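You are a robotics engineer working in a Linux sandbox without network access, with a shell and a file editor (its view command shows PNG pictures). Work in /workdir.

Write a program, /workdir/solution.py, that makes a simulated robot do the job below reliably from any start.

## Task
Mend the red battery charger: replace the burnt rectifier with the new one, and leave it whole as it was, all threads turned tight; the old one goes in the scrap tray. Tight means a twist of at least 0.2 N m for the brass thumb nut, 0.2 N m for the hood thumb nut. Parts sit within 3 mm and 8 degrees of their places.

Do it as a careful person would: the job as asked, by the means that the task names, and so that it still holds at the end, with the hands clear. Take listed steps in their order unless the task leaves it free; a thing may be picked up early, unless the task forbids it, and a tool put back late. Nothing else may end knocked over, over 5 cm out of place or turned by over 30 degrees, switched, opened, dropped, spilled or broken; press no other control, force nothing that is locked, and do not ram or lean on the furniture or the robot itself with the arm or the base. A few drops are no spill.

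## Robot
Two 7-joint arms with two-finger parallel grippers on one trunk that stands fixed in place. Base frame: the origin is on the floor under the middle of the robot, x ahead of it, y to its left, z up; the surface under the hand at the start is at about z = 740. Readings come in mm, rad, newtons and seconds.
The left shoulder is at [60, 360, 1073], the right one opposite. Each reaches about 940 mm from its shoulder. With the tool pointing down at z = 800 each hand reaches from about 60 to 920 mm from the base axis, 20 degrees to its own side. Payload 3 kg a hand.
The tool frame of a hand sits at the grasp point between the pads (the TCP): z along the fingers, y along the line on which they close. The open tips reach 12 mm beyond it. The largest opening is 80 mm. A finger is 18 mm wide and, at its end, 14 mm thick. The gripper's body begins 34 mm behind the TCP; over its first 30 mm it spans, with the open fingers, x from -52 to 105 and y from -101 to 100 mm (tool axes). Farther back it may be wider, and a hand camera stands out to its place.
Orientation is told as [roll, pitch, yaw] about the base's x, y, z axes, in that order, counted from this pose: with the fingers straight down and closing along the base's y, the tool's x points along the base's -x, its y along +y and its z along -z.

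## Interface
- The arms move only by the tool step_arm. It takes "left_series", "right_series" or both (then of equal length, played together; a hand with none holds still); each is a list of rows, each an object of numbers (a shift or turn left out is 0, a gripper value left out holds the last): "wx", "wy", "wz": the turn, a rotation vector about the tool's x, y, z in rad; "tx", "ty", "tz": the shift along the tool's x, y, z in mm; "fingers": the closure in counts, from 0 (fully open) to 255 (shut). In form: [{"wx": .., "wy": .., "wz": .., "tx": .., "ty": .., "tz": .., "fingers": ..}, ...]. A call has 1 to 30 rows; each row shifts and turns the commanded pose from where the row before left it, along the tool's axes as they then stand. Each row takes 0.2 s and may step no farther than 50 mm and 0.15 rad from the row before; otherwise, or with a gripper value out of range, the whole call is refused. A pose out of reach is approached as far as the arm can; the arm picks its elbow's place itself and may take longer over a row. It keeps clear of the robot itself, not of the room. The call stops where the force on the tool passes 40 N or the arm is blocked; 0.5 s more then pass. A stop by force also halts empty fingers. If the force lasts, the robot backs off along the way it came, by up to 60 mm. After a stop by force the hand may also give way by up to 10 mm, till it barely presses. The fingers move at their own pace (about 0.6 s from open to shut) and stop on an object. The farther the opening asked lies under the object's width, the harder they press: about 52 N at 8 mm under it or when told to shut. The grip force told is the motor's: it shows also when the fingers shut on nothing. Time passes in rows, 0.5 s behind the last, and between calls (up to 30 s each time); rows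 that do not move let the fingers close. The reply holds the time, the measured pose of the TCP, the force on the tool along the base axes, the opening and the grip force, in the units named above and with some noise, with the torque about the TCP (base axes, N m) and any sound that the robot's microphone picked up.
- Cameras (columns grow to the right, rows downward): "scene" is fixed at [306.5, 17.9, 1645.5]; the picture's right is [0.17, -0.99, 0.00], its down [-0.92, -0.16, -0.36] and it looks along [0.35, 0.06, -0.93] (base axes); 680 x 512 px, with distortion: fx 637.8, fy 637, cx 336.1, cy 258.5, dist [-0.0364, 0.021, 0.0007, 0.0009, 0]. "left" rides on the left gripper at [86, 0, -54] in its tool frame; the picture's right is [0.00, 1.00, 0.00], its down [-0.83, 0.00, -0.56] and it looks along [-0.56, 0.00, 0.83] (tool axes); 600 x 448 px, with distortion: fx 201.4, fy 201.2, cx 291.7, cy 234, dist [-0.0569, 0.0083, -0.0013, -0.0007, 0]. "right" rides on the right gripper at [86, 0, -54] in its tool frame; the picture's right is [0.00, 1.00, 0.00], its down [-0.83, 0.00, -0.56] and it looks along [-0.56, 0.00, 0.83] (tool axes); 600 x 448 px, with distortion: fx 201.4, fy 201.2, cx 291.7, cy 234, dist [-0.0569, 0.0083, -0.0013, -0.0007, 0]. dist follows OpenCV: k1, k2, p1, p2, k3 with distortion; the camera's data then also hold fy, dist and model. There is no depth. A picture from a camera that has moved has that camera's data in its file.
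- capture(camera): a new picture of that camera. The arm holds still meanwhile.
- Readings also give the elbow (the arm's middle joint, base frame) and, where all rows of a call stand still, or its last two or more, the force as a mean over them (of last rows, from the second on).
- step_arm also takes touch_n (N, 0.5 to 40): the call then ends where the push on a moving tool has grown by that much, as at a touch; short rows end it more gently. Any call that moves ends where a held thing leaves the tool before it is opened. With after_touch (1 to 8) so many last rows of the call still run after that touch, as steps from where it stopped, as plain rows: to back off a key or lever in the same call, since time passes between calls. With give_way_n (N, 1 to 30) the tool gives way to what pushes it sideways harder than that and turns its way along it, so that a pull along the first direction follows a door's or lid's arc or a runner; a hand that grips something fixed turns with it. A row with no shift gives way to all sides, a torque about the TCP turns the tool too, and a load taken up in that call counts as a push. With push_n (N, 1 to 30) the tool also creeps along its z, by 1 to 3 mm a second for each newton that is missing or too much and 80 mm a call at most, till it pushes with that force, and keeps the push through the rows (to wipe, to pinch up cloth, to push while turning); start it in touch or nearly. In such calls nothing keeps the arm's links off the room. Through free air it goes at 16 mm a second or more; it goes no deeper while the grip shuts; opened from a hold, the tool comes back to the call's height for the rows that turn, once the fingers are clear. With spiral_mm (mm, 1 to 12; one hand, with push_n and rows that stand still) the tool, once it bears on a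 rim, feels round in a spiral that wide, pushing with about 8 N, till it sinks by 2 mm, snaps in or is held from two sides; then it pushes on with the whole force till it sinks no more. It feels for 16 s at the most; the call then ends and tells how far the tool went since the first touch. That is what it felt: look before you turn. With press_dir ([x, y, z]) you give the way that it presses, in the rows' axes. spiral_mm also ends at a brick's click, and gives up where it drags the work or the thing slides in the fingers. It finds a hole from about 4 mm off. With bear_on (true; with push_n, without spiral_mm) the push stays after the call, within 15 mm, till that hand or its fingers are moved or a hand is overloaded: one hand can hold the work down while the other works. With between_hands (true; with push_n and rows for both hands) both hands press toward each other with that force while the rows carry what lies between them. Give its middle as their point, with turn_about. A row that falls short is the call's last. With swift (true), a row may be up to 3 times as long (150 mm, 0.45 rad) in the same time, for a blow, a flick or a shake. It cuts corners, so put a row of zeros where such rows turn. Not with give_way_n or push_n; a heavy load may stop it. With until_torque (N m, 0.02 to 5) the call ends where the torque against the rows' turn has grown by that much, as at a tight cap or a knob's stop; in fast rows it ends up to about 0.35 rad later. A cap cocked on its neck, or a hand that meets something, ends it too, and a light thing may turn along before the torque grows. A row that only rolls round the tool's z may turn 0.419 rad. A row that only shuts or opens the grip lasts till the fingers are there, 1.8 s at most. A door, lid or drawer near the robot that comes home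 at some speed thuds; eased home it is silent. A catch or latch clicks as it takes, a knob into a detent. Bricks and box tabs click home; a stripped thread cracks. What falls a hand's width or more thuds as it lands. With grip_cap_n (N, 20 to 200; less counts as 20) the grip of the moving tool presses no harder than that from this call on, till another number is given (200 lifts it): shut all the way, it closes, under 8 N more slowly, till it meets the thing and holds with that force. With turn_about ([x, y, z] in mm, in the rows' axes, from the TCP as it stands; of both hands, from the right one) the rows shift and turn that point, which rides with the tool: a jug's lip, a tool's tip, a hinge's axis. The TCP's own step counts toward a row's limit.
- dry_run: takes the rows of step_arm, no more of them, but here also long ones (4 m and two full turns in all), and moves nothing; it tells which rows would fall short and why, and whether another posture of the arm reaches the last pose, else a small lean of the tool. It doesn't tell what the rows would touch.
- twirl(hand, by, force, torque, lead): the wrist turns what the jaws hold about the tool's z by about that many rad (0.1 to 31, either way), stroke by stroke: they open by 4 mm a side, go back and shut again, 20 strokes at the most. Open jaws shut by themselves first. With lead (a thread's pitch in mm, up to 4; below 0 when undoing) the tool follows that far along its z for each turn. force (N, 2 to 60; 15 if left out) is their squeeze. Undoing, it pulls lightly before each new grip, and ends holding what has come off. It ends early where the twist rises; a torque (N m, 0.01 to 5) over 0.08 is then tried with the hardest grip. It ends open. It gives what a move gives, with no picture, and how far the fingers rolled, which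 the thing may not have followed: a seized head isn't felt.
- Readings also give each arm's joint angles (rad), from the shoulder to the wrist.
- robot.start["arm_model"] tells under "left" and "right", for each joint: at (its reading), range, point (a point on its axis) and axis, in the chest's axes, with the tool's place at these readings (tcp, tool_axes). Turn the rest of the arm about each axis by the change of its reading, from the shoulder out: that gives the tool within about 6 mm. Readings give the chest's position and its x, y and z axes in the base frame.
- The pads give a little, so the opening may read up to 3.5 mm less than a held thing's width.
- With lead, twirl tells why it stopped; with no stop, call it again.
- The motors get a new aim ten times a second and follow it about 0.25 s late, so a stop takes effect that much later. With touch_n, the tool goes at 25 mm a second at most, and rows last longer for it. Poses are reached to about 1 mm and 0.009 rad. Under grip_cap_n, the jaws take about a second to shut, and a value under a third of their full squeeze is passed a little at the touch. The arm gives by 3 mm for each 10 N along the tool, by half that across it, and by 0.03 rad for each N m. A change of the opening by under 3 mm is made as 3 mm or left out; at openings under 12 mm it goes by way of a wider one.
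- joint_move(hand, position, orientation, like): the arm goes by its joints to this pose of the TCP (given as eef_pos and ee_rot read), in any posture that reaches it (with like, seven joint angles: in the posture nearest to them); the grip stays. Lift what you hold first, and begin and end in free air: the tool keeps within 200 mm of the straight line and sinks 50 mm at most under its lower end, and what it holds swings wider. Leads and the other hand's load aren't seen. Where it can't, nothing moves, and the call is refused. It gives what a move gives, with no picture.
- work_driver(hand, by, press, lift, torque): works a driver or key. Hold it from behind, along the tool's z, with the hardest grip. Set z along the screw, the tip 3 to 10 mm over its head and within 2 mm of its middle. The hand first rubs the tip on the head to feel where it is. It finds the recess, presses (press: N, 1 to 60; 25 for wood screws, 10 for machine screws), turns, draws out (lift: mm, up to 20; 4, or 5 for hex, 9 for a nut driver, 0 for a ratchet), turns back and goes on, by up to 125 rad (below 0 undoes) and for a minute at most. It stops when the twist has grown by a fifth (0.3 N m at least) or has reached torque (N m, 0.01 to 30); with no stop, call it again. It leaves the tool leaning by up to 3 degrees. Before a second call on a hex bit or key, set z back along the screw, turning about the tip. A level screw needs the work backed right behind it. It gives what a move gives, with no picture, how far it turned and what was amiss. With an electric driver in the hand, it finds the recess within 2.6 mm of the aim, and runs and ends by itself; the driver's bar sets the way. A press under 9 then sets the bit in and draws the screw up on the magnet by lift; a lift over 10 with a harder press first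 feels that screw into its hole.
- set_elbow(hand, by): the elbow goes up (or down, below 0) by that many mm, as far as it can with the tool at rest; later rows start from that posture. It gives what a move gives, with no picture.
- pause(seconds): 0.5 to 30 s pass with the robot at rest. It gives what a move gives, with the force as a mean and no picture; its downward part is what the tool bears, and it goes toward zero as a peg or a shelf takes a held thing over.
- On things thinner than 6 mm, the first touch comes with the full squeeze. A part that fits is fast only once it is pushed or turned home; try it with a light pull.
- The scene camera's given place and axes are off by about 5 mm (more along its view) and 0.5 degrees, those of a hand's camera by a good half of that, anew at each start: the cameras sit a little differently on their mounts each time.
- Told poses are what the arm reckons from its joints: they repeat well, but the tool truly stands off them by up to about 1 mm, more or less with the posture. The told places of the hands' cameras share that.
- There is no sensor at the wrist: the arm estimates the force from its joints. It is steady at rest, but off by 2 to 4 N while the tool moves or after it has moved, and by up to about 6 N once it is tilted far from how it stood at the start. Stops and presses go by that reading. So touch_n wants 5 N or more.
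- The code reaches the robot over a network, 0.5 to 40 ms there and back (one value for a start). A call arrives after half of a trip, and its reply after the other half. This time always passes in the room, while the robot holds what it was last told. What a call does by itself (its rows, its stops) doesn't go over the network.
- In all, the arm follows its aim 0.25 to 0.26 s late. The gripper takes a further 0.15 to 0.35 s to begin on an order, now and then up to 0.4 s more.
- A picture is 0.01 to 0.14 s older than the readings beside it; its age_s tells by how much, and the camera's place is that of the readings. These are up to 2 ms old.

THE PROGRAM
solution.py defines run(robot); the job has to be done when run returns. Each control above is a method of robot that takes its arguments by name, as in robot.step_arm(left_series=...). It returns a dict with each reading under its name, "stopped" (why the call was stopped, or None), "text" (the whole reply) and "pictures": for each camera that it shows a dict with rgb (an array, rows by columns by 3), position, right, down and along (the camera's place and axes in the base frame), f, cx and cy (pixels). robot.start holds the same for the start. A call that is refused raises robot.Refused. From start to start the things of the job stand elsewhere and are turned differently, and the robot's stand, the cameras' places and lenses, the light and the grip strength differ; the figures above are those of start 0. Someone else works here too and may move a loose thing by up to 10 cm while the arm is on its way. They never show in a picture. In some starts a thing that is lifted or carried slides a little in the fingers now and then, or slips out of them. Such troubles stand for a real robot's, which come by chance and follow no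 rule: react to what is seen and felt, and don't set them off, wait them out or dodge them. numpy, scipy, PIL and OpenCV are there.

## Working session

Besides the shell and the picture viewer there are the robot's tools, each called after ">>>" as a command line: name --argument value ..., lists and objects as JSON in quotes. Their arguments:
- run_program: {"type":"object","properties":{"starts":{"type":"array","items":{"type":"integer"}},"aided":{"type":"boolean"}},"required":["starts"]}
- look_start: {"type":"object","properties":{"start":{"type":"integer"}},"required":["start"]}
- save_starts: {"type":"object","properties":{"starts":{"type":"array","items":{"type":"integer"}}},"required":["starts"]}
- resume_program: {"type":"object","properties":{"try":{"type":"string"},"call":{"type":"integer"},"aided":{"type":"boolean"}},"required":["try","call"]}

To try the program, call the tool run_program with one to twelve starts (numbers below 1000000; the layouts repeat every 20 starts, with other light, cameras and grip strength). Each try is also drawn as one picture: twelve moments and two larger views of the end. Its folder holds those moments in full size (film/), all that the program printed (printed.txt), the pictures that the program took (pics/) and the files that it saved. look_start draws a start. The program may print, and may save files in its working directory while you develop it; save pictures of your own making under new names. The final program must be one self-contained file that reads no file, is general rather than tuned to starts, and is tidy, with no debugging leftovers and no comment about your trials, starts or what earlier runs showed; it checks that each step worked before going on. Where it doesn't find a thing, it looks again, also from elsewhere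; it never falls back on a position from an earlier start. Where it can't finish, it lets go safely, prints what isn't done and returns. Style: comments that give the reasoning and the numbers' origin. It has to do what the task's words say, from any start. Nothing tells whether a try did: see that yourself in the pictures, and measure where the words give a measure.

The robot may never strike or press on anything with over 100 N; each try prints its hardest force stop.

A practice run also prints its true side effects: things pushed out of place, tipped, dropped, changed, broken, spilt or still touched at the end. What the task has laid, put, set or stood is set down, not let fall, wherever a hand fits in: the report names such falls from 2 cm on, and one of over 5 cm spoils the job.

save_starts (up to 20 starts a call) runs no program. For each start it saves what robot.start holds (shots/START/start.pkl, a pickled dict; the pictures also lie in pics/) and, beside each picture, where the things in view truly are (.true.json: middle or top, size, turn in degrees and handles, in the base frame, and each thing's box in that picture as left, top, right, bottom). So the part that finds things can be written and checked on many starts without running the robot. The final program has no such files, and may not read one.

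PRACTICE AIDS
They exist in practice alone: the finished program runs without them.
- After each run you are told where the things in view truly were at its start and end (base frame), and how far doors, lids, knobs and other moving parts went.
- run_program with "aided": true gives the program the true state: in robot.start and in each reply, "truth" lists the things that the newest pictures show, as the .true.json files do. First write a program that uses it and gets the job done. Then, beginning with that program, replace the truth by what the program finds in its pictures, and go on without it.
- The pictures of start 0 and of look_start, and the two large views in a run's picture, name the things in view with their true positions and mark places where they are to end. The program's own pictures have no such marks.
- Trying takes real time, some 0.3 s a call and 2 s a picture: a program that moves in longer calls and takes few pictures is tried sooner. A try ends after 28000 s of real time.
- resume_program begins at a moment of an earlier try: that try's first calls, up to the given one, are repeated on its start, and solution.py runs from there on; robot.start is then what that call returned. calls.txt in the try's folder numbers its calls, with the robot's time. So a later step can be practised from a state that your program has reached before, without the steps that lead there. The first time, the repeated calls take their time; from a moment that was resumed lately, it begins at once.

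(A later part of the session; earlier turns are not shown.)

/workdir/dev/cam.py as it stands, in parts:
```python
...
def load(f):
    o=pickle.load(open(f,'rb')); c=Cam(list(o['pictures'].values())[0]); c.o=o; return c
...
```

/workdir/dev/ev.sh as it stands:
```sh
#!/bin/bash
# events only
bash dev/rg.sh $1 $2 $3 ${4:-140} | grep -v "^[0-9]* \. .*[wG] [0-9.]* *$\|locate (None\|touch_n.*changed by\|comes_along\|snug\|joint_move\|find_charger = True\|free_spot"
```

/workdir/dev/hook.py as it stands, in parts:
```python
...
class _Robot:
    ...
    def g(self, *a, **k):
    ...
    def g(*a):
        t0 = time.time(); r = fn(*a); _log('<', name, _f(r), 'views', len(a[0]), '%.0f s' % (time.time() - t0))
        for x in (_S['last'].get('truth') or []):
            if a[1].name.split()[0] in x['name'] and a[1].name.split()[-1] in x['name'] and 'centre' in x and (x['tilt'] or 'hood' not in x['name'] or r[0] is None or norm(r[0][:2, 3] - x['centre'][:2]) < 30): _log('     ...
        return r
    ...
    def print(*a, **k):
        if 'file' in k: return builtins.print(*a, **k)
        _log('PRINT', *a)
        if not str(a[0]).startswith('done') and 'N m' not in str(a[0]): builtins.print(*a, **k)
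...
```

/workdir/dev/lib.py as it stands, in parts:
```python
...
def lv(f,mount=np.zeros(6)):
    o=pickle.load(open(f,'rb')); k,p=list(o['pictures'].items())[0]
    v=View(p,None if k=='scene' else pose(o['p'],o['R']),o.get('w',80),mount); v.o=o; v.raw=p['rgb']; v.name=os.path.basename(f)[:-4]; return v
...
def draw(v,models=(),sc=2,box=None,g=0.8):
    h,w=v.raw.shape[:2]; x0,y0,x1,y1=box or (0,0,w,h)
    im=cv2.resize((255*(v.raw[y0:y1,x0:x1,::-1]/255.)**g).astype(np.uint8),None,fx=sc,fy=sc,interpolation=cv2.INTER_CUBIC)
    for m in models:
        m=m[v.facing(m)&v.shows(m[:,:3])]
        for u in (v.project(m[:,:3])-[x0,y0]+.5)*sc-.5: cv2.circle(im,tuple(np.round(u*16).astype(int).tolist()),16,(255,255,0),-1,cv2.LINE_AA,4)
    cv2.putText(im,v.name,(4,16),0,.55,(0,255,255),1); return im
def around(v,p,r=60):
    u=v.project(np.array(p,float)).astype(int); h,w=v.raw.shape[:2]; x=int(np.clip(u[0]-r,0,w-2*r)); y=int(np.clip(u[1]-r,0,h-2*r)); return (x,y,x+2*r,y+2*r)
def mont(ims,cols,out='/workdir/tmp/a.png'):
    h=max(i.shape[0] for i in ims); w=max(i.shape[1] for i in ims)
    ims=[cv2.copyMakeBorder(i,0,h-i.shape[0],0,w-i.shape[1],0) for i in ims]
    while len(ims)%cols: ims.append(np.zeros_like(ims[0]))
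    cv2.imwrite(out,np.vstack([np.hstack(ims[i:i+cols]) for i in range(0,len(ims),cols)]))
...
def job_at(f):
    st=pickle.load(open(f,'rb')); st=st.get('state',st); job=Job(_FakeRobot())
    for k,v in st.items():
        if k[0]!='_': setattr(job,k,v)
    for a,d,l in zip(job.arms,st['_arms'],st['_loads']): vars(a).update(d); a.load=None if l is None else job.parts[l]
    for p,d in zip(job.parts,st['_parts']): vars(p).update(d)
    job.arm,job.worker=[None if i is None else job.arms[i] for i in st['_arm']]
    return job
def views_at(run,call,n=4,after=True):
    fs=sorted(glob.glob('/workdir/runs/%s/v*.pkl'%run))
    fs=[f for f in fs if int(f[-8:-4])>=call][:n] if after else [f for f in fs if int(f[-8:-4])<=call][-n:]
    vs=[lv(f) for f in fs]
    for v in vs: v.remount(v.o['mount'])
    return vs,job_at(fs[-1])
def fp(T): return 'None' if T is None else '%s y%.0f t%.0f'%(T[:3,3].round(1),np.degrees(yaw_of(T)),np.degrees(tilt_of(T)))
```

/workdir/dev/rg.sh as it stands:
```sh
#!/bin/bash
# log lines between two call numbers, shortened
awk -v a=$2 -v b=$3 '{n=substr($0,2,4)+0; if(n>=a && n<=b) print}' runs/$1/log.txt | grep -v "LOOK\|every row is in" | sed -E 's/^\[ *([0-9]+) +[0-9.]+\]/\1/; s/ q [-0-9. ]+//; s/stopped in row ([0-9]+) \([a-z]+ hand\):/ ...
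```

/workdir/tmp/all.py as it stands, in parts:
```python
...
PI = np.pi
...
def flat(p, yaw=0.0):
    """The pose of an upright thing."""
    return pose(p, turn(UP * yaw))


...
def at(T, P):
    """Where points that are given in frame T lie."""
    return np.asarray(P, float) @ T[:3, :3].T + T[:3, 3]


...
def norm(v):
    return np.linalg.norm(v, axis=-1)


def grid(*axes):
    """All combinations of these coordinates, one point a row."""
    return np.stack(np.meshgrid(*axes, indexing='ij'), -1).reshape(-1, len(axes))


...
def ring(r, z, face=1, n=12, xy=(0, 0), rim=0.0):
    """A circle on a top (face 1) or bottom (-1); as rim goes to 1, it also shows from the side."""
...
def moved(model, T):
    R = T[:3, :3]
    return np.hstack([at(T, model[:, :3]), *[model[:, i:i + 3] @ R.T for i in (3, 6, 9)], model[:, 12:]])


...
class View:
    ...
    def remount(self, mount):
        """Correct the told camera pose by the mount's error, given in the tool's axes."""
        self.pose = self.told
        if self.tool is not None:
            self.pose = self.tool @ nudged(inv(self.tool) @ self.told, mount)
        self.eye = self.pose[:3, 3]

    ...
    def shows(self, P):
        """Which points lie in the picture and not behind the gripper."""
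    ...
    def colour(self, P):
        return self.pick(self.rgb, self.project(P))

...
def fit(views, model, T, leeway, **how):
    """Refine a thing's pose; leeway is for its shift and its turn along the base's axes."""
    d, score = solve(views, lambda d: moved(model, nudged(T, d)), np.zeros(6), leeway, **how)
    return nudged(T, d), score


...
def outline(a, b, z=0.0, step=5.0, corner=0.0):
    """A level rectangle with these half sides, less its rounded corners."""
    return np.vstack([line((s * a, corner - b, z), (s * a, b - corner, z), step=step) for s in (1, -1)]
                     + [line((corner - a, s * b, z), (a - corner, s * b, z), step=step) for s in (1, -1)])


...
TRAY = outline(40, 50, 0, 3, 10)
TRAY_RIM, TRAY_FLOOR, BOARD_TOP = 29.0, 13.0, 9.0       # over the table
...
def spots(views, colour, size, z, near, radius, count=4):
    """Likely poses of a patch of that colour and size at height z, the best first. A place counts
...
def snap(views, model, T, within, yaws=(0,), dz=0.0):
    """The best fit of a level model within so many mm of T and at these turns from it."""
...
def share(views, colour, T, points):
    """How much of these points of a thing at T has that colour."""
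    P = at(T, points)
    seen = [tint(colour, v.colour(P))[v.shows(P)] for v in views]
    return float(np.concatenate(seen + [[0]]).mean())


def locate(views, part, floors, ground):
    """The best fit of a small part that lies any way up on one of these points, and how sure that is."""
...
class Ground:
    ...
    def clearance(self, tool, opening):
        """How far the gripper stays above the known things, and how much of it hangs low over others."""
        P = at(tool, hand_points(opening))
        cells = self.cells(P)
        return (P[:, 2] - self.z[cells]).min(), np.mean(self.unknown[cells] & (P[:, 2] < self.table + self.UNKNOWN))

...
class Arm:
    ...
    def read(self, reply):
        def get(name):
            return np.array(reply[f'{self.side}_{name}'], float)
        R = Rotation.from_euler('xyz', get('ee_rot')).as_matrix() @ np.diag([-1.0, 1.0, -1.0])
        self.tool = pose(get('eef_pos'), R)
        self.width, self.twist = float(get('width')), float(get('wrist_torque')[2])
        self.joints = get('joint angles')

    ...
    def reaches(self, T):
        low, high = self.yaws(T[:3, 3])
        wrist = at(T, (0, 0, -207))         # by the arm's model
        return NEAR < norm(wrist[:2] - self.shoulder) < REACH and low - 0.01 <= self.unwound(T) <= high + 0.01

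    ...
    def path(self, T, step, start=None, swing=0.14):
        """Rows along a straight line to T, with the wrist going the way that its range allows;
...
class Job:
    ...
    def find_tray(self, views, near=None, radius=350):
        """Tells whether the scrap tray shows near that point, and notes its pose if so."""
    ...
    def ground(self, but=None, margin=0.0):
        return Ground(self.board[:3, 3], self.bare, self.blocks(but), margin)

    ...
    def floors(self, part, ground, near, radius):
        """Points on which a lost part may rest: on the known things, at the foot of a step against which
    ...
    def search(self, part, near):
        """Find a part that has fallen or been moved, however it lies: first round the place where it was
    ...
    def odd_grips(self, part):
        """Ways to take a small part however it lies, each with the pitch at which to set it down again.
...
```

```bash
cd /workdir && cat > tmp/t7.py <<'E'
exec(open('dev/lib.py').read())
vs,job=views_at('029_start118',458,after=False)
nut=job.old; g=job.ground(nut)
nut.pose,s=locate(vs,nut,job.floors(nut,g,np.array([506,-236,750.]),10),g)
o=job.odd_grips(nut); print(len(o)); g=job.ground(nut,1.5)
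for c,t,op,e in sorted(o,key=lambda o:o[0])[:12]:
    print('  ',round(c,1),fp(t),round(op),np.degrees(e).round(),[bool(a.reaches(t)) for a in job.arms],np.round(g.clearance(t,op),3))
ims=[]
for r in ('029_start118','029_start115','029_start125','029_start122','027_start107','027_start103'):
    j=job_at('runs/%s/ck10.pkl'%r); g=j.ground()
    im=np.dstack([np.clip((g.z-g.table)*2+40,0,255)]*3).astype(np.uint8); im[g.unknown]=(60,60,200); ims.append(cv2.resize(im[::-1,::-1],(400,400)))
mont(ims,3)
E
python tmp/t7.py
```

```text
189
   2.3 [ 506.5 -236.   762.1] y-144 t152 44 52.0 [True, False] [7.16 0.05]
   2.5 [ 505.7 -236.6  762. ] y-144 t160 44 52.0 [True, False] [7.58 0.04]
   4.4 [ 506.1 -236.3  759. ] y36 t128 44 -28.0 [True, True] [4.39 0.14]
   4.5 [ 505.8 -236.5  758.9] y36 t134 44 -28.0 [True, True] [4.01 0.13]
   4.7 [ 506.1 -236.3  757.3] y36 t170 44 -10.0 [True, True] [3.86 0.  ]
   4.8 [ 505.8 -236.5  757.3] y36 t160 44 -20.0 [True, True] [2.8 0. ]
   4.9 [ 502.4 -238.4  757.3] y126 t165 33 -28.0 [True, True] [3.29 0.01]
   4.9 [ 506.2 -236.2  762.1] y36 t152 44 -28.0 [True, True] [7.16 0.  ]
   4.9 [ 506.  -236.4  762.1] y-144 t150 44 30.0 [True, False] [7.08 0.  ]
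   4.9 [ 502.5 -238.4  762.1] y126 t150 33 -28.0 [True, True] [7.08 0.  ]
   4.9 [ 503.9 -237.9  761.4] y36 t180 44 0.0 [True, True] [9.27 0.01]
   4.9 [ 502.7 -238.7  760.4] y-144 t165 44 15.0 [True, False] [6.37 0.01]
```

View /workdir/tmp/a.png

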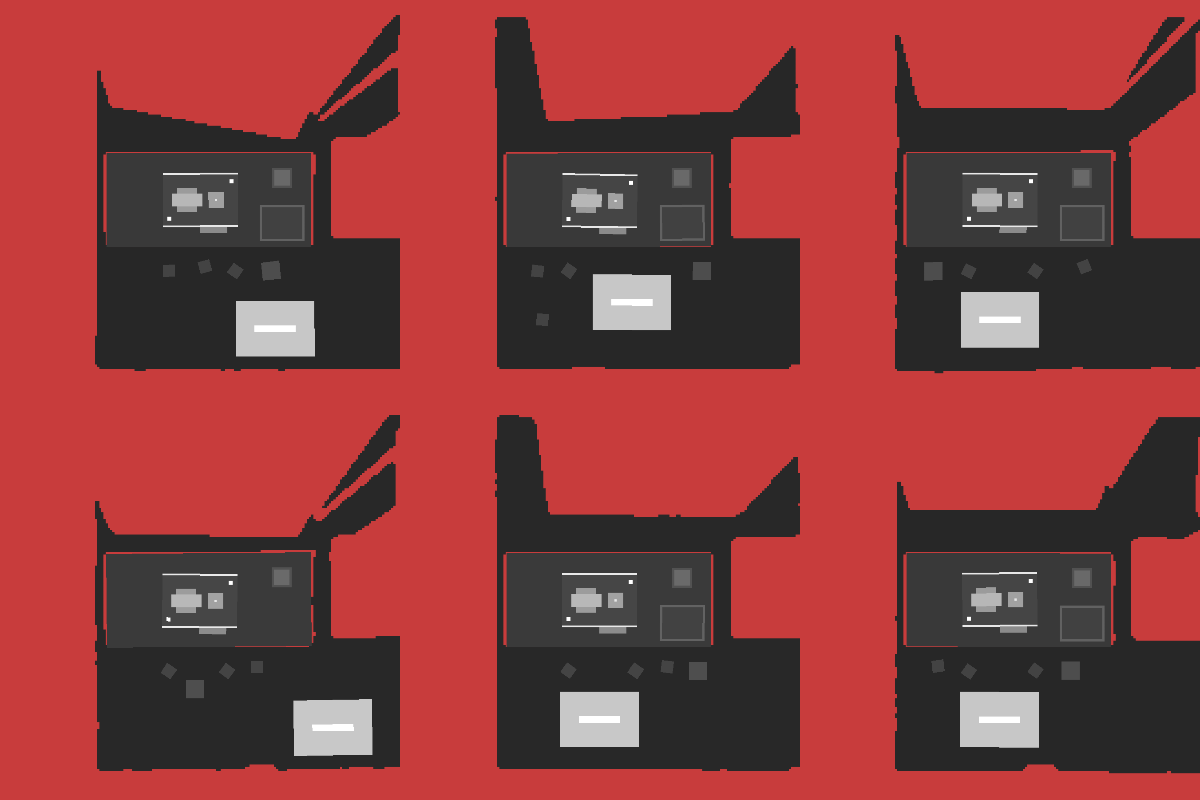

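```bash
cd /workdir && grep LOOK runs/029_start115/log.txt | awk '{print $0}' | python3 -c "
import sys,re
last=None
for l in sys.stdin:
    n=re.search(r'v(\d+)',l).group(1); h=re.findall(r'hood nut (\S+) y\S+ (t\d+)',l)
    s=[(tuple(round(int(x)/12) for x in a.split(',')),t) for a,t in h]
    if len(h)==2 and s!=last and int(n)<640: print(n,h,re.findall(r'\| hood (\d\S+)',l)); last=s
" | tail -12; bash dev/ev.sh 029_start115 0 607 120 | grep "INJECT\|PRINT\|MAKE\|rescue.* [0-9]$"; cat > tmp/t9.py <<'E'
exec(open('dev/lib.py').read())
from multiprocessing import Pool
def one(r):
    job=job_at(r+'/ck01.pkl'); fs=sorted(glob.glob(r+'/v*.pkl'))[:6]
    vs=[lv(f) for f in fs]; side=job.worker.side
    vs=[v for v in vs if side in v.o['pictures']][:5]
    for v in vs: v.remount(job.worker.mount)
    true=at(job.charger,(-52,-185,29))
    sp=spots(vs,'silver',(80,100),job.table+TRAY_RIM,job.charger[:3,3],350,3)
    fits=[snap(vs,TRAY,T,8,np.arange(-0.15,0.16,0.05)) for T in sp]
    P=at(flat(true),grid(np.arange(-30,31,10),np.arange(-40,41,10),(0,)))
    col=np.median(np.vstack([v.colour(P)[v.shows(P)] for v in vs]),0)
    return '%s %s found=%d true-fit %.2f share %.2f col %s | '%(r[5:],side[0],job.tray is not None,snap(vs,TRAY,flat(true),4,(-.02,.02))[1],share(vs,'silver',np.eye(4),P),col.round())+' '.join('%d/%d:%.2f'%(norm(S[:3,3]-true),norm(T[:3,3]-true),s) for S,(T,s) in zip(sp,fits))
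with Pool(8) as p:
    for l in p.map(one,sorted(glob.glob('runs/02[679]_*'))): print(l)
E
OMP_NUM_THREADS=1 python tmp/t9.py
```

```text
0003 [('581,90,846', 't0'), ('665,-50,846', 't0')] ['623,20,816']
0086 [('463,90,747', 't0'), ('665,-50,846', 't0')] ['623,20,816']
0139 [('463,90,747', 't0'), ('395,-179,747', 't0')] ['622,20,816']
0245 [('352,151,747', 't0'), ('395,-179,747', 't0')] ['622,20,816']
0268 [('353,150,747', 't0'), ('395,-179,747', 't0')] ['622,20,816']
38 PRINT done: find the charger
78 PRINT done: undo a hood nut
86 PRINT done: lay that nut aside
127 PRINT done: undo a hood nut
133 PRINT the hood nut slipped out of the fingers
225 > rescue hood nut 0
268 PRINT done: lay that nut aside
286 PRINT done: lift off the hood
289 PRINT done: look inside
329 PRINT done: undo the brass nut
337 PRINT done: lay the brass nut aside
353 PRINT done: take off the heat sink
367 INJECT burnt rectifier at [ 565.5 -157.1 853.1] rel [ -53.4 -178.8 112.8]
367 PRINT the burnt rectifier slipped out of the fingers
381 > rescue burnt rectifier 0
434 PRINT done: scrap the burnt rectifier
459 PRINT done: plug in the new rectifier
471 INJECT heat sink at [ 463.1 -209.3 795.5] rel [-155.9 -231.8 55.2]
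471 PRINT the heat sink slipped out of the fingers
510 PRINT done: put back the heat sink
585 PRINT brass nut: turned with up to 0.39 N m
585 PRINT done: screw the brass nut tight
607 PRINT done: put back the hood
026_start63 l found=1 true-fit 0.41 share 0.68 col [145. 133. 124.] | 1/0:0.41 525/517:0.21 503/500:0.19
026_start64 l found=1 true-fit 0.40 share 0.71 col [133. 126. 124.] | 1/0:0.40 503/500:0.29 338/336:0.14
026_start66 l found=1 true-fit 0.50 share 0.74 col [147. 140. 141.] | 1/0:0.51 355/353:0.22 408/407:0.24
026_start67 r found=1 true-fit 0.38 share 0.84 col [177. 169. 166.] | 0/0:0.38 321/328:0.22 520/520:0.22
026_start68 l found=1 true-fit 0.45 share 0.73 col [131. 125. 124.] | 1/0:0.45 503/499:0.27 440/436:0.28
026_start69 l found=1 true-fit 0.46 share 0.73 col [134. 125. 126.] | 0/0:0.47 502/499:0.27 465/461:0.24
026_start70 r found=1 true-fit 0.49 share 0.72 col [129. 120. 117.] | 1/0:0.49 522/519:0.27 525/516:0.18
026_start71 r found=1 true-fit 0.49 share 0.76 col [139. 143. 146.] | 0/0:0.49 375/373:0.20 303/309:0.23
026_start72 l found=1 true-fit 0.43 share 0.72 col [121. 116. 112.] | 1/0:0.43 321/318:0.18 448/455:0.13
026_start73 l found=1 true-fit 0.53 share 0.77 col [146. 142. 144.] | 1/0:0.53 504/502:0.21 521/518:0.16
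026_start74 l found=1 true-fit 0.39 share 0.84 col [173. 167. 161.] | 0/0:0.39 321/319:0.13 462/457:0.30
026_start85 l found=1 true-fit 0.42 share 0.72 col [140. 133. 127.] | 0/0:0.41 369/367:0.16 448/448:0.18
027_start100 l found=1 true-fit 0.45 share 0.72 col [137. 133. 136.] | 1/0:0.45 324/329:0.16 503/500:0.29
027_start101 l found=1 true-fit 0.45 share 0.80 col [159. 158. 157.] | 1/0:0.46 350/349:0.14 282/284:0.14
027_start102 l found=1 true-fit 0.38 share 0.67 col [123. 114. 114.] | 0/0:0.37 502/498:0.27 446/451:0.13
027_start103 l found=1 true-fit 0.45 share 0.69 col [149. 139. 135.] | 0/0:0.45 384/382:0.20 319/320:0.11
027_start104 l found=1 true-fit 0.44 share 0.60 col [113.  99.  93.] | 1/0:0.43 528/529:0.18 455/448:0.20
027_start105 l found=1 true-fit 0.45 share 0.73 col [155. 143. 140.] | 1/0:0.46 368/367:0.16 306/310:0.13
027_start106 l found=1 true-fit 0.47 share 0.72 col [159. 151. 157.] | 0/0:0.47 356/358:0.23 410/415:0.27
027_start107 r found=1 true-fit 0.48 share 0.77 col [132. 136. 134.] | 1/0:0.48 322/328:0.27 522/519:0.24
027_start108 l found=1 true-fit 0.46 share 0.75 col [156. 139. 136.] | 0/0:0.46 441/436:0.26 511/509:0.18
027_start109 l found=1 true-fit 0.45 share 0.71 col [136. 140. 140.] | 0/0:0.45 450/447:0.21 502/498:0.29
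027_start110 r found=1 true-fit 0.44 share 0.72 col [134. 129. 131.] | 1/0:0.44 300/300:0.14 522/519:0.24
027_start111 r found=1 true-fit 0.47 share 0.74 col [147. 136. 130.] | 0/0:0.47 523/518:0.17 375/373:0.20
029_start112 l found=1 true-fit 0.48 share 0.83 col [160. 154. 158.] | 1/0:0.48 318/318:0.19 504/503:0.17
029_start113 l found=1 true-fit 0.42 share 0.70 col [153. 142. 142.] | 0/0:0.42 521/517:0.14 503/498:0.29
029_start114 l found=1 true-fit 0.53 share 0.72 col [141. 137. 137.] | 0/0:0.54 321/320:0.22 448/454:0.15
029_start115 r found=1 true-fit 0.46 share 0.77 col [145. 146. 151.] | 1/0:0.48 318/325:0.34 520/519:0.26
029_start116 r found=1 true-fit 0.47 share 0.73 col [149. 139. 131.] | 1/0:0.47 503/499:0.32 524/521:0.15
029_start117 l found=1 true-fit 0.46 share 0.77 col [157. 150. 141.] | 1/0:0.46 483/487:0.24 519/515:0.19
029_start118 l found=1 true-fit 0.49 share 0.74 col [141. 134. 133.] | 1/0:0.49 377/372:0.21 499/499:0.26
029_start119 l found=1 true-fit 0.42 share 0.74 col [142. 139. 137.] | 1/0:0.41 375/375:0.15 487/480:0.12
029_start121 l found=1 true-fit 0.46 share 0.69 col [146. 130. 126.] | 0/0:0.46 502/498:0.28 511/509:0.18
029_start122 l found=0 true-fit 0.39 share 0.74 col [122. 119. 122.] | 1/3:0.33 503/501:0.32 471/468:0.25
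029_start125 l found=1 true-fit 0.46 share 0.82 col [161. 168. 173.] | 1/0:0.46 368/367:0.17 306/309:0.13
029_start128 l found=1 true-fit 0.43 share 0.72 col [134. 126. 126.] | 1/0:0.43 503/499:0.25 442/437:0.28
```

```bash
cd /workdir && cat > tmp/t10.py <<'E'
exec(open('dev/lib.py').read())
ims=[]
for r in ('029_start122','027_start102','026_start67'):
    r='runs/'+r; job=job_at(r+'/ck01.pkl'); vs=[lv(f) for f in sorted(glob.glob(r+'/v*.pkl'))[:6]]
    vs=[v for v in vs if job.worker.side in v.o['pictures']][:5]
    true=at(job.charger,(-52,-185,29)); st=np.arange(-65,65,.55)
    P=(grid(st,st,(0,))+true).reshape(len(st),len(st),3)
    for v in vs:
        v.remount(job.worker.mount); im=(v.colour(P)*(0.5+0.5*v.shows(P)[...,None]))[...,::-1].astype(np.uint8).copy()
        for q in TRAY[::3,:2]: cv2.circle(im,tuple(int((x+65)/.55) for x in q[::-1]),0,(255,255,0),-1)
        cv2.putText(im,'%.2f'%fit([v],TRAY,flat(true),[2,2,0,0,0,.02])[1],(2,14),0,.5,(0,255,255)); ims.append(im)
mont(ims,5)
E
python tmp/t10.py
```

```text
(no output)
```

View /workdir/tmp/a.png

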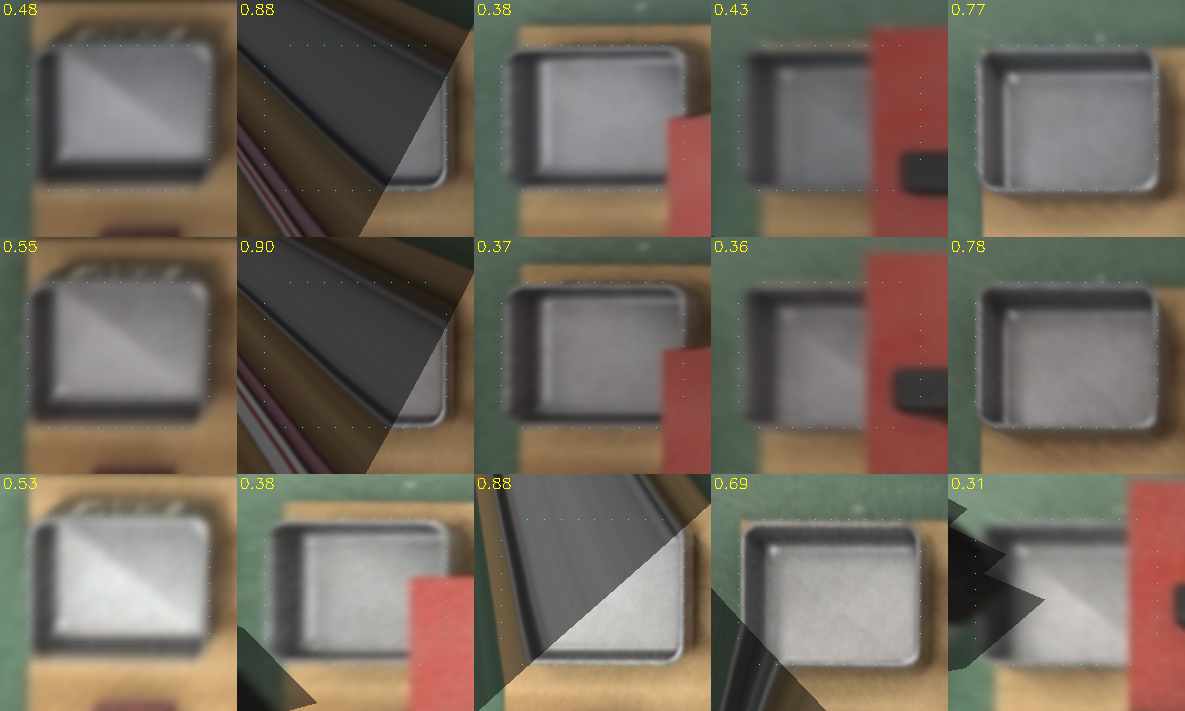

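```bash
cd /workdir && cat > tmp/t9.py <<'E'
exec(open('dev/lib.py').read())
import re
from multiprocessing import Pool
INS=grid(np.arange(-30,31,10),np.arange(-40,41,10),(0,)); OUT=outline(52,62)[:,:3]
def cands(job,vs,near,radius,true):
    out=[]
    for S in spots(vs,'silver',(80,100),job.table+TRAY_RIM,near,radius,4):
        T,s=snap(vs,TRAY,S,8,np.arange(-0.15,0.16,0.05))
        out.append((norm(T[:2,3]-true[:2]),s,share(vs,'silver',T,INS),share(vs,'silver',T,OUT),norm(T[:2,3]-job.charger[:2,3])))
    return out
def one(r):
    job=job_at(r+'/ck01.pkl'); fs=sorted(glob.glob(r+'/v*.pkl'))[:6]
    vs=[v for v in map(lv,fs) if job.worker.side in v.o['pictures']][:5]
    for v in vs: v.remount(job.worker.mount)
    true=at(job.charger,(-52,-185,29)); res=[(0,*c) for c in cands(job,vs,job.charger[:3,3],350,true)]
    for l in open(r+'/log.txt'):
        if '< find_tray' in l and int(l[1:5])>100:
            v,j=views_at(r[5:],int(l[1:5]),1,False); low=v[0].tool[2,3]<900
            res+=[(1 if low else 2,*c) for c in cands(j,v,v[0].tool[:3,3],110 if low else 200,true)]
    return res
with Pool(8) as p: R=np.array(sum(p.map(one,sorted(glob.glob('runs/02[4679]_*'))),[]))
np.save('tmp/tray.npy',R)
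for k in range(3):
    for name,m in (('true',R[:,1]<8),('false',R[:,1]>=8),('false off charger',(R[:,1]>=8)&(R[:,5]>100))):
        A=R[(R[:,0]==k)&m]
        if len(A): print(k,name,len(A),'edge',np.percentile(A[:,2],[0,50,100]),'in',np.percentile(A[:,3],[0,50,100]),'out',np.percentile(A[:,4],[0,50,100]),'prod',np.percentile(A[:,2]*(A[:,3]-A[:,4]),[0,50,95,100]))
E
OMP_NUM_THREADS=1 python tmp/t9.py
```

```text
multiprocessing.pool.RemoteTraceback: 
"""
Traceback (most recent call last):
  File "/workdir/tmp/t9.py", line 12, in one
    job=job_at(r+'/ck01.pkl'); fs=sorted(glob.glob(r+'/v*.pkl'))[:6]
  File "<string>", line 29, in job_at
FileNotFoundError: [Errno 2] No such file or directory: 'runs/024_start46/ck01.pkl'
"""

The above exception was the direct cause of the following exception:

Traceback (most recent call last):
  File "/workdir/tmp/t9.py", line 21, in <module>
    with Pool(8) as p: R=np.array(sum(p.map(one,sorted(glob.glob('runs/02[4679]_*'))),[]))
                                      ~~~~~^^^^^^^^^^^^^^^^^^^^^^^^^^^^^^^^^^^^^^^^^^
FileNotFoundError: [Errno 2] No such file or directory: 'runs/024_start46/ck01.pkl'
```

```bash
cd /workdir && sed -i "s#sorted(glob.glob('runs/02\[4679\]_\*'))#[os.path.dirname(f) for f in sorted(glob.glob('runs/02[4679]_*/ck01.pkl'))]#" tmp/t9.py && OMP_NUM_THREADS=1 python tmp/t9.py 2>&1 | tail -12
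```

```text
0 true 47 edge [0.33 0.45 0.54] in [0.6  0.73 0.84] out [0.   0.   0.03] prod [0.23 0.32 0.38 0.41]
0 false 141 edge [0.09 0.2  0.42] in [0.64 0.93 1.  ] out [0.14 0.49 0.65] prod [0.05 0.1  0.14 0.19]
0 false off charger 141 edge [0.09 0.2  0.42] in [0.64 0.93 1.  ] out [0.14 0.49 0.65] prod [0.05 0.1  0.14 0.19]
1 true 53 edge [0.46 0.53 0.65] in [0.49 0.77 0.92] out [0.   0.   0.02] prod [0.26 0.41 0.5  0.53]
1 false 68 edge [0.06 0.21 0.47] in [0.28 0.41 0.58] out [0.02 0.18 0.37] prod [0.01 0.04 0.07 0.09]
1 false off charger 27 edge [0.08 0.27 0.47] in [0.28 0.38 0.46] out [0.13 0.18 0.37] prod [0.01 0.05 0.07 0.09]
2 true 25 edge [0.46 0.63 0.7 ] in [0.68 0.79 0.85] out [0.   0.   0.01] prod [0.32 0.49 0.56 0.57]
2 false 134 edge [0.1  0.28 0.78] in [0.24 0.38 0.97] out [0.   0.11 0.57] prod [-0.03  0.07  0.51  0.59]
2 false off charger 132 edge [0.1  0.27 0.78] in [0.24 0.38 0.97] out [0.   0.11 0.57] prod [-0.03  0.06  0.51  0.59]
```

```bash
cd /workdir && python -c "
import numpy as np
np.set_printoptions(precision=2,suppress=True)
R=np.load('tmp/tray.npy'); A=R[R[:,1]>=8]; s=A[:,2]*(A[:,3]-2*A[:,4]); i=np.argsort(-s)[:16]; print(np.c_[A[i],s[i]])
A=R[R[:,1]<8]; print(np.sort(A[:,2]*(A[:,3]-2*A[:,4]))[:5])"
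```

```text
[[  2.    10.31   0.78   0.75   0.   203.27   0.59]
 [  2.     9.89   0.75   0.78   0.   202.5    0.58]
 [  2.     9.67   0.71   0.82   0.   202.77   0.58]
 [  2.    11.17   0.74   0.78   0.   203.63   0.58]
 [  2.    10.61   0.74   0.74   0.   200.73   0.55]
 [  2.    10.81   0.73   0.74   0.   202.35   0.54]
 [  2.    10.47   0.69   0.76   0.   201.87   0.52]
 [  2.    10.66   0.72   0.71   0.   201.25   0.51]
 [  2.     9.7    0.71   0.71   0.   202.85   0.51]
 [  2.    10.21   0.69   0.73   0.   201.95   0.5 ]
 [  2.     9.12   0.74   0.67   0.   200.53   0.5 ]
 [  2.     9.16   0.69   0.71   0.   202.58   0.49]
 [  2.    11.44   0.64   0.74   0.01 200.85   0.47]
 [  2.     9.82   0.58   0.64   0.   201.11   0.37]
 [  2.     9.92   0.5    0.62   0.   200.68   0.31]
 [  2.   159.15   0.52   0.84   0.19  40.96   0.24]]
[0.22 0.25 0.26 0.26 0.27]
```

```bash
cd /workdir && grep -H "< find_tray" runs/027_*/log.txt | awk '{print $1,$2,$8,$9,$10,$11,$12}' | sed 's/runs.027_start//; s/.log.txt:\[//' | paste - - - | cut -c1-170; cat > tmp/t10.py <<'E'
exec(open('dev/lib.py').read())
ims=[]
for r in ('027_start100','027_start103'):
    n=[int(l[1:5]) for l in open('runs/'+r+'/log.txt') if '< find_tray' in l][-1]
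    v,j=views_at(r,n,1,False); j.find_tray(v,j.tray[:3,3],200); print(fp(j.tray))
    ims.append(draw(v[0],[moved(TRAY,j.tray)],3,around(v[0],j.tray[:3,3],80)))
mont(ims,2)
E
python tmp/t10.py
```

```text
100 16 [622.5 -65.4 765.9] y0.3 t0.0	100 247 [621.8 -64.6 769.3] y0.4 t0.0	100 534 [617.6 -64.2 769.3] y0.5 t0.0
101 16 [570.3 -65.1 769.8] y-0.1 t0.0	101 239 [567.3 -64.4 768.9] y-0.6 t0.0	101 580 [570.2 -65.4 768.9] y-0.1 t0.0
102 16 [620.1 -64.3 772.7] y-0.4 t0.0	102 250 [620.8 -64.8 769.8] y-0.2 t0.0	102 550 [618. -64.4 769.8] y-0.3 t0.0
103 15 [ 569.1 -114.6 770.9] y-0.1	103 248 [ 567. -113.2 768.6] y-0.4	103 544 [ 566.9 -114.1 768.6] y-0.2
104 16 [571.9 -64.7 768.8] y0.3 t0.0	104 249 [570.2 -65.4 769.3] y0.3 t0.0	104 593 [566.2 -65. 769.3] y0.4 t0.0
105 16 [671.8 -14.6 767.6] y0.2 t0.0	105 267 [668.9 -13.9 769. ] y-0.0	105 578 [668.1 -13.5 769. ] y0.2
106 15 [ 570.4 -115.8 777.5] y-0.4	106 235 [ 570. -115.6 769.9] y-0.3	106 539 [ 570.7 -115.5 769.9] y-0.3
107 18 [ 571.1 -165.9 765.2] y-0.2	107 245 [ 571.2 -164.7 769.4] y0.1	107 559 [ 567.4 -175.9 769.4] y-0.1
108 16 [670.4 -65.5 768.6] y-0.4 t0.0	108 242 [670.6 -65. 768.8] y-0.3 t0.0	108 567 [671.5 -65. 768.8] y-0.2 t0.0
109 16 [619.9 -64.3 769.3] y-0.3 t0.0	109 247 [618.7 -63.9 769.2] y-0.9 t0.0	109 606 [617.8 -64.7 769.2] y-0.6 t0.0
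110 18 [ 570.6 -165.2 770.7] y-0.1	110 241 [ 570.9 -163.5 769.4] y0.2	110 550 [ 567.8 -174.5 769.4] y-0.0
111 18 [ 570.3 -165.9 768.2] y-0.4	111 234 [ 567.6 -165.9 768.8] y-0.2	111 542 [ 567.2 -176.4 768.8] y-0.3
[617.6 -64.2 769.3] y1 t0
[ 566.9 -114.1  768.6] y-0 t0
```

View /workdir/tmp/a.png

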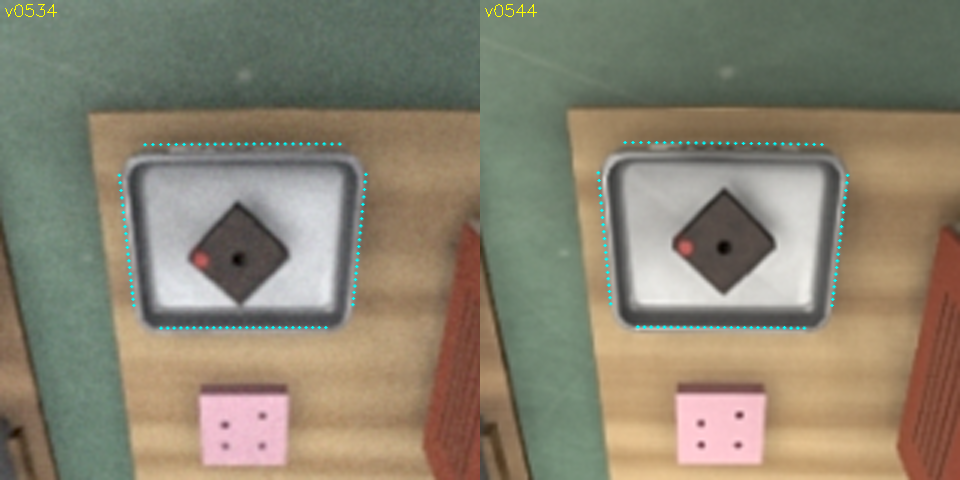

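```bash
cd /workdir && cat > tmp/t11.py <<'E'
exec(open('dev/lib.py').read())
from multiprocessing import Pool
def rounded(a,b,r,z=0):
    arcs=moved(ring(r,z,n=24),flat((0,0,0),PI/24)); arcs[:,:2]+=np.sign(arcs[:,:2])*[a-r,b-r]
    return np.vstack([outline(a,b,z,3,r),arcs])
M={'old':TRAY,'r9':rounded(40,50,9),'r11':rounded(40,50,11),'r10+in':np.vstack([rounded(40,50,10),rounded(37.3,47.3,7.3)]),'r10+fl':np.vstack([rounded(40,50,10),outline(34,44,-16,3,6)]),'r10+fl2':np.vstack([rounded(40,50,10),outline(36,46,-15,3,6)])}
def one(r):
    job=job_at(r+'/ck01.pkl'); fs=sorted(glob.glob(r+'/v*.pkl'))[:6]
    vs=[v for v in map(lv,fs) if job.worker.side in v.o['pictures']][:5]
    for v in vs: v.remount(job.worker.mount)
    true=at(job.charger,(-52,-185,29)); sets=[(0,vs)]
    for l in open(r+'/log.txt'):
        if '< find_tray' in l and int(l[1:5])>100:
            v,j=views_at(r[5:],int(l[1:5]),1,False); sets.append((1 if v[0].tool[2,3]<900 else 2,v))
    res=[]
    for k,vs in sets:
        for S in spots(vs,'silver',(80,100),job.table+TRAY_RIM,true,20,1):
            res.append([k]+[x for m in M.values() for T,s in [snap(vs,m,S,8,np.arange(-0.15,0.16,0.05))] for x in (norm(T[:2,3]-true[:2]),s)])
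    return res
with Pool(8) as p: R=np.array(sum(p.map(one,[os.path.dirname(f) for f in sorted(glob.glob('runs/02[679]_*/ck01.pkl'))]),[]))
for k in range(3):
    A=R[R[:,0]==k]
    for i,n in enumerate(M): print(k,n,len(A),'err',np.percentile(A[:,1+2*i],[50,90,100]),'score',np.percentile(A[:,2+2*i],[0,50,100]))
E
OMP_NUM_THREADS=1 python tmp/t11.py 2>&1 | tail -19
```

```text
0 old 36 err [0.37 0.69 4.01] score [0.33 0.45 0.54]
0 r9 36 err [0.36 0.6  1.48] score [0.32 0.4  0.47]
0 r11 36 err [0.38 0.73 3.99] score [0.31 0.41 0.49]
0 r10+in 36 err [0.86 2.55 3.86] score [0.3  0.42 0.51]
0 r10+fl 36 err [0.35 0.72 0.82] score [0.28 0.36 0.44]
0 r10+fl2 36 err [0.47 0.97 1.31] score [0.32 0.37 0.42]
1 old 42 err [1.55 3.73 4.06] score [0.47 0.54 0.65]
1 r9 42 err [1.43 3.54 4.02] score [0.41 0.47 0.58]
1 r11 42 err [1.54 3.6  4.5 ] score [0.41 0.49 0.63]
1 r10+in 42 err [1.28 1.97 2.25] score [0.45 0.53 0.61]
1 r10+fl 42 err [1.29 2.26 3.11] score [0.37 0.49 0.56]
1 r10+fl2 42 err [1.01 1.95 4.36] score [0.4  0.48 0.58]
2 old 31 err [ 5.83 10.89 11.48] score [0.26 0.63 0.75]
2 r9 31 err [ 3.    9.91 11.4 ] score [0.18 0.53 0.63]
2 r11 31 err [1.93 5.67 9.15] score [0.2  0.54 0.59]
2 r10+in 31 err [ 1.16  2.83 12.14] score [0.2 0.6 0.7]
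2 r10+fl 31 err [1.37 3.   8.64] score [0.18 0.53 0.61]
2 r10+fl2 31 err [3.93 6.52 9.74] score [0.16 0.47 0.59]
```

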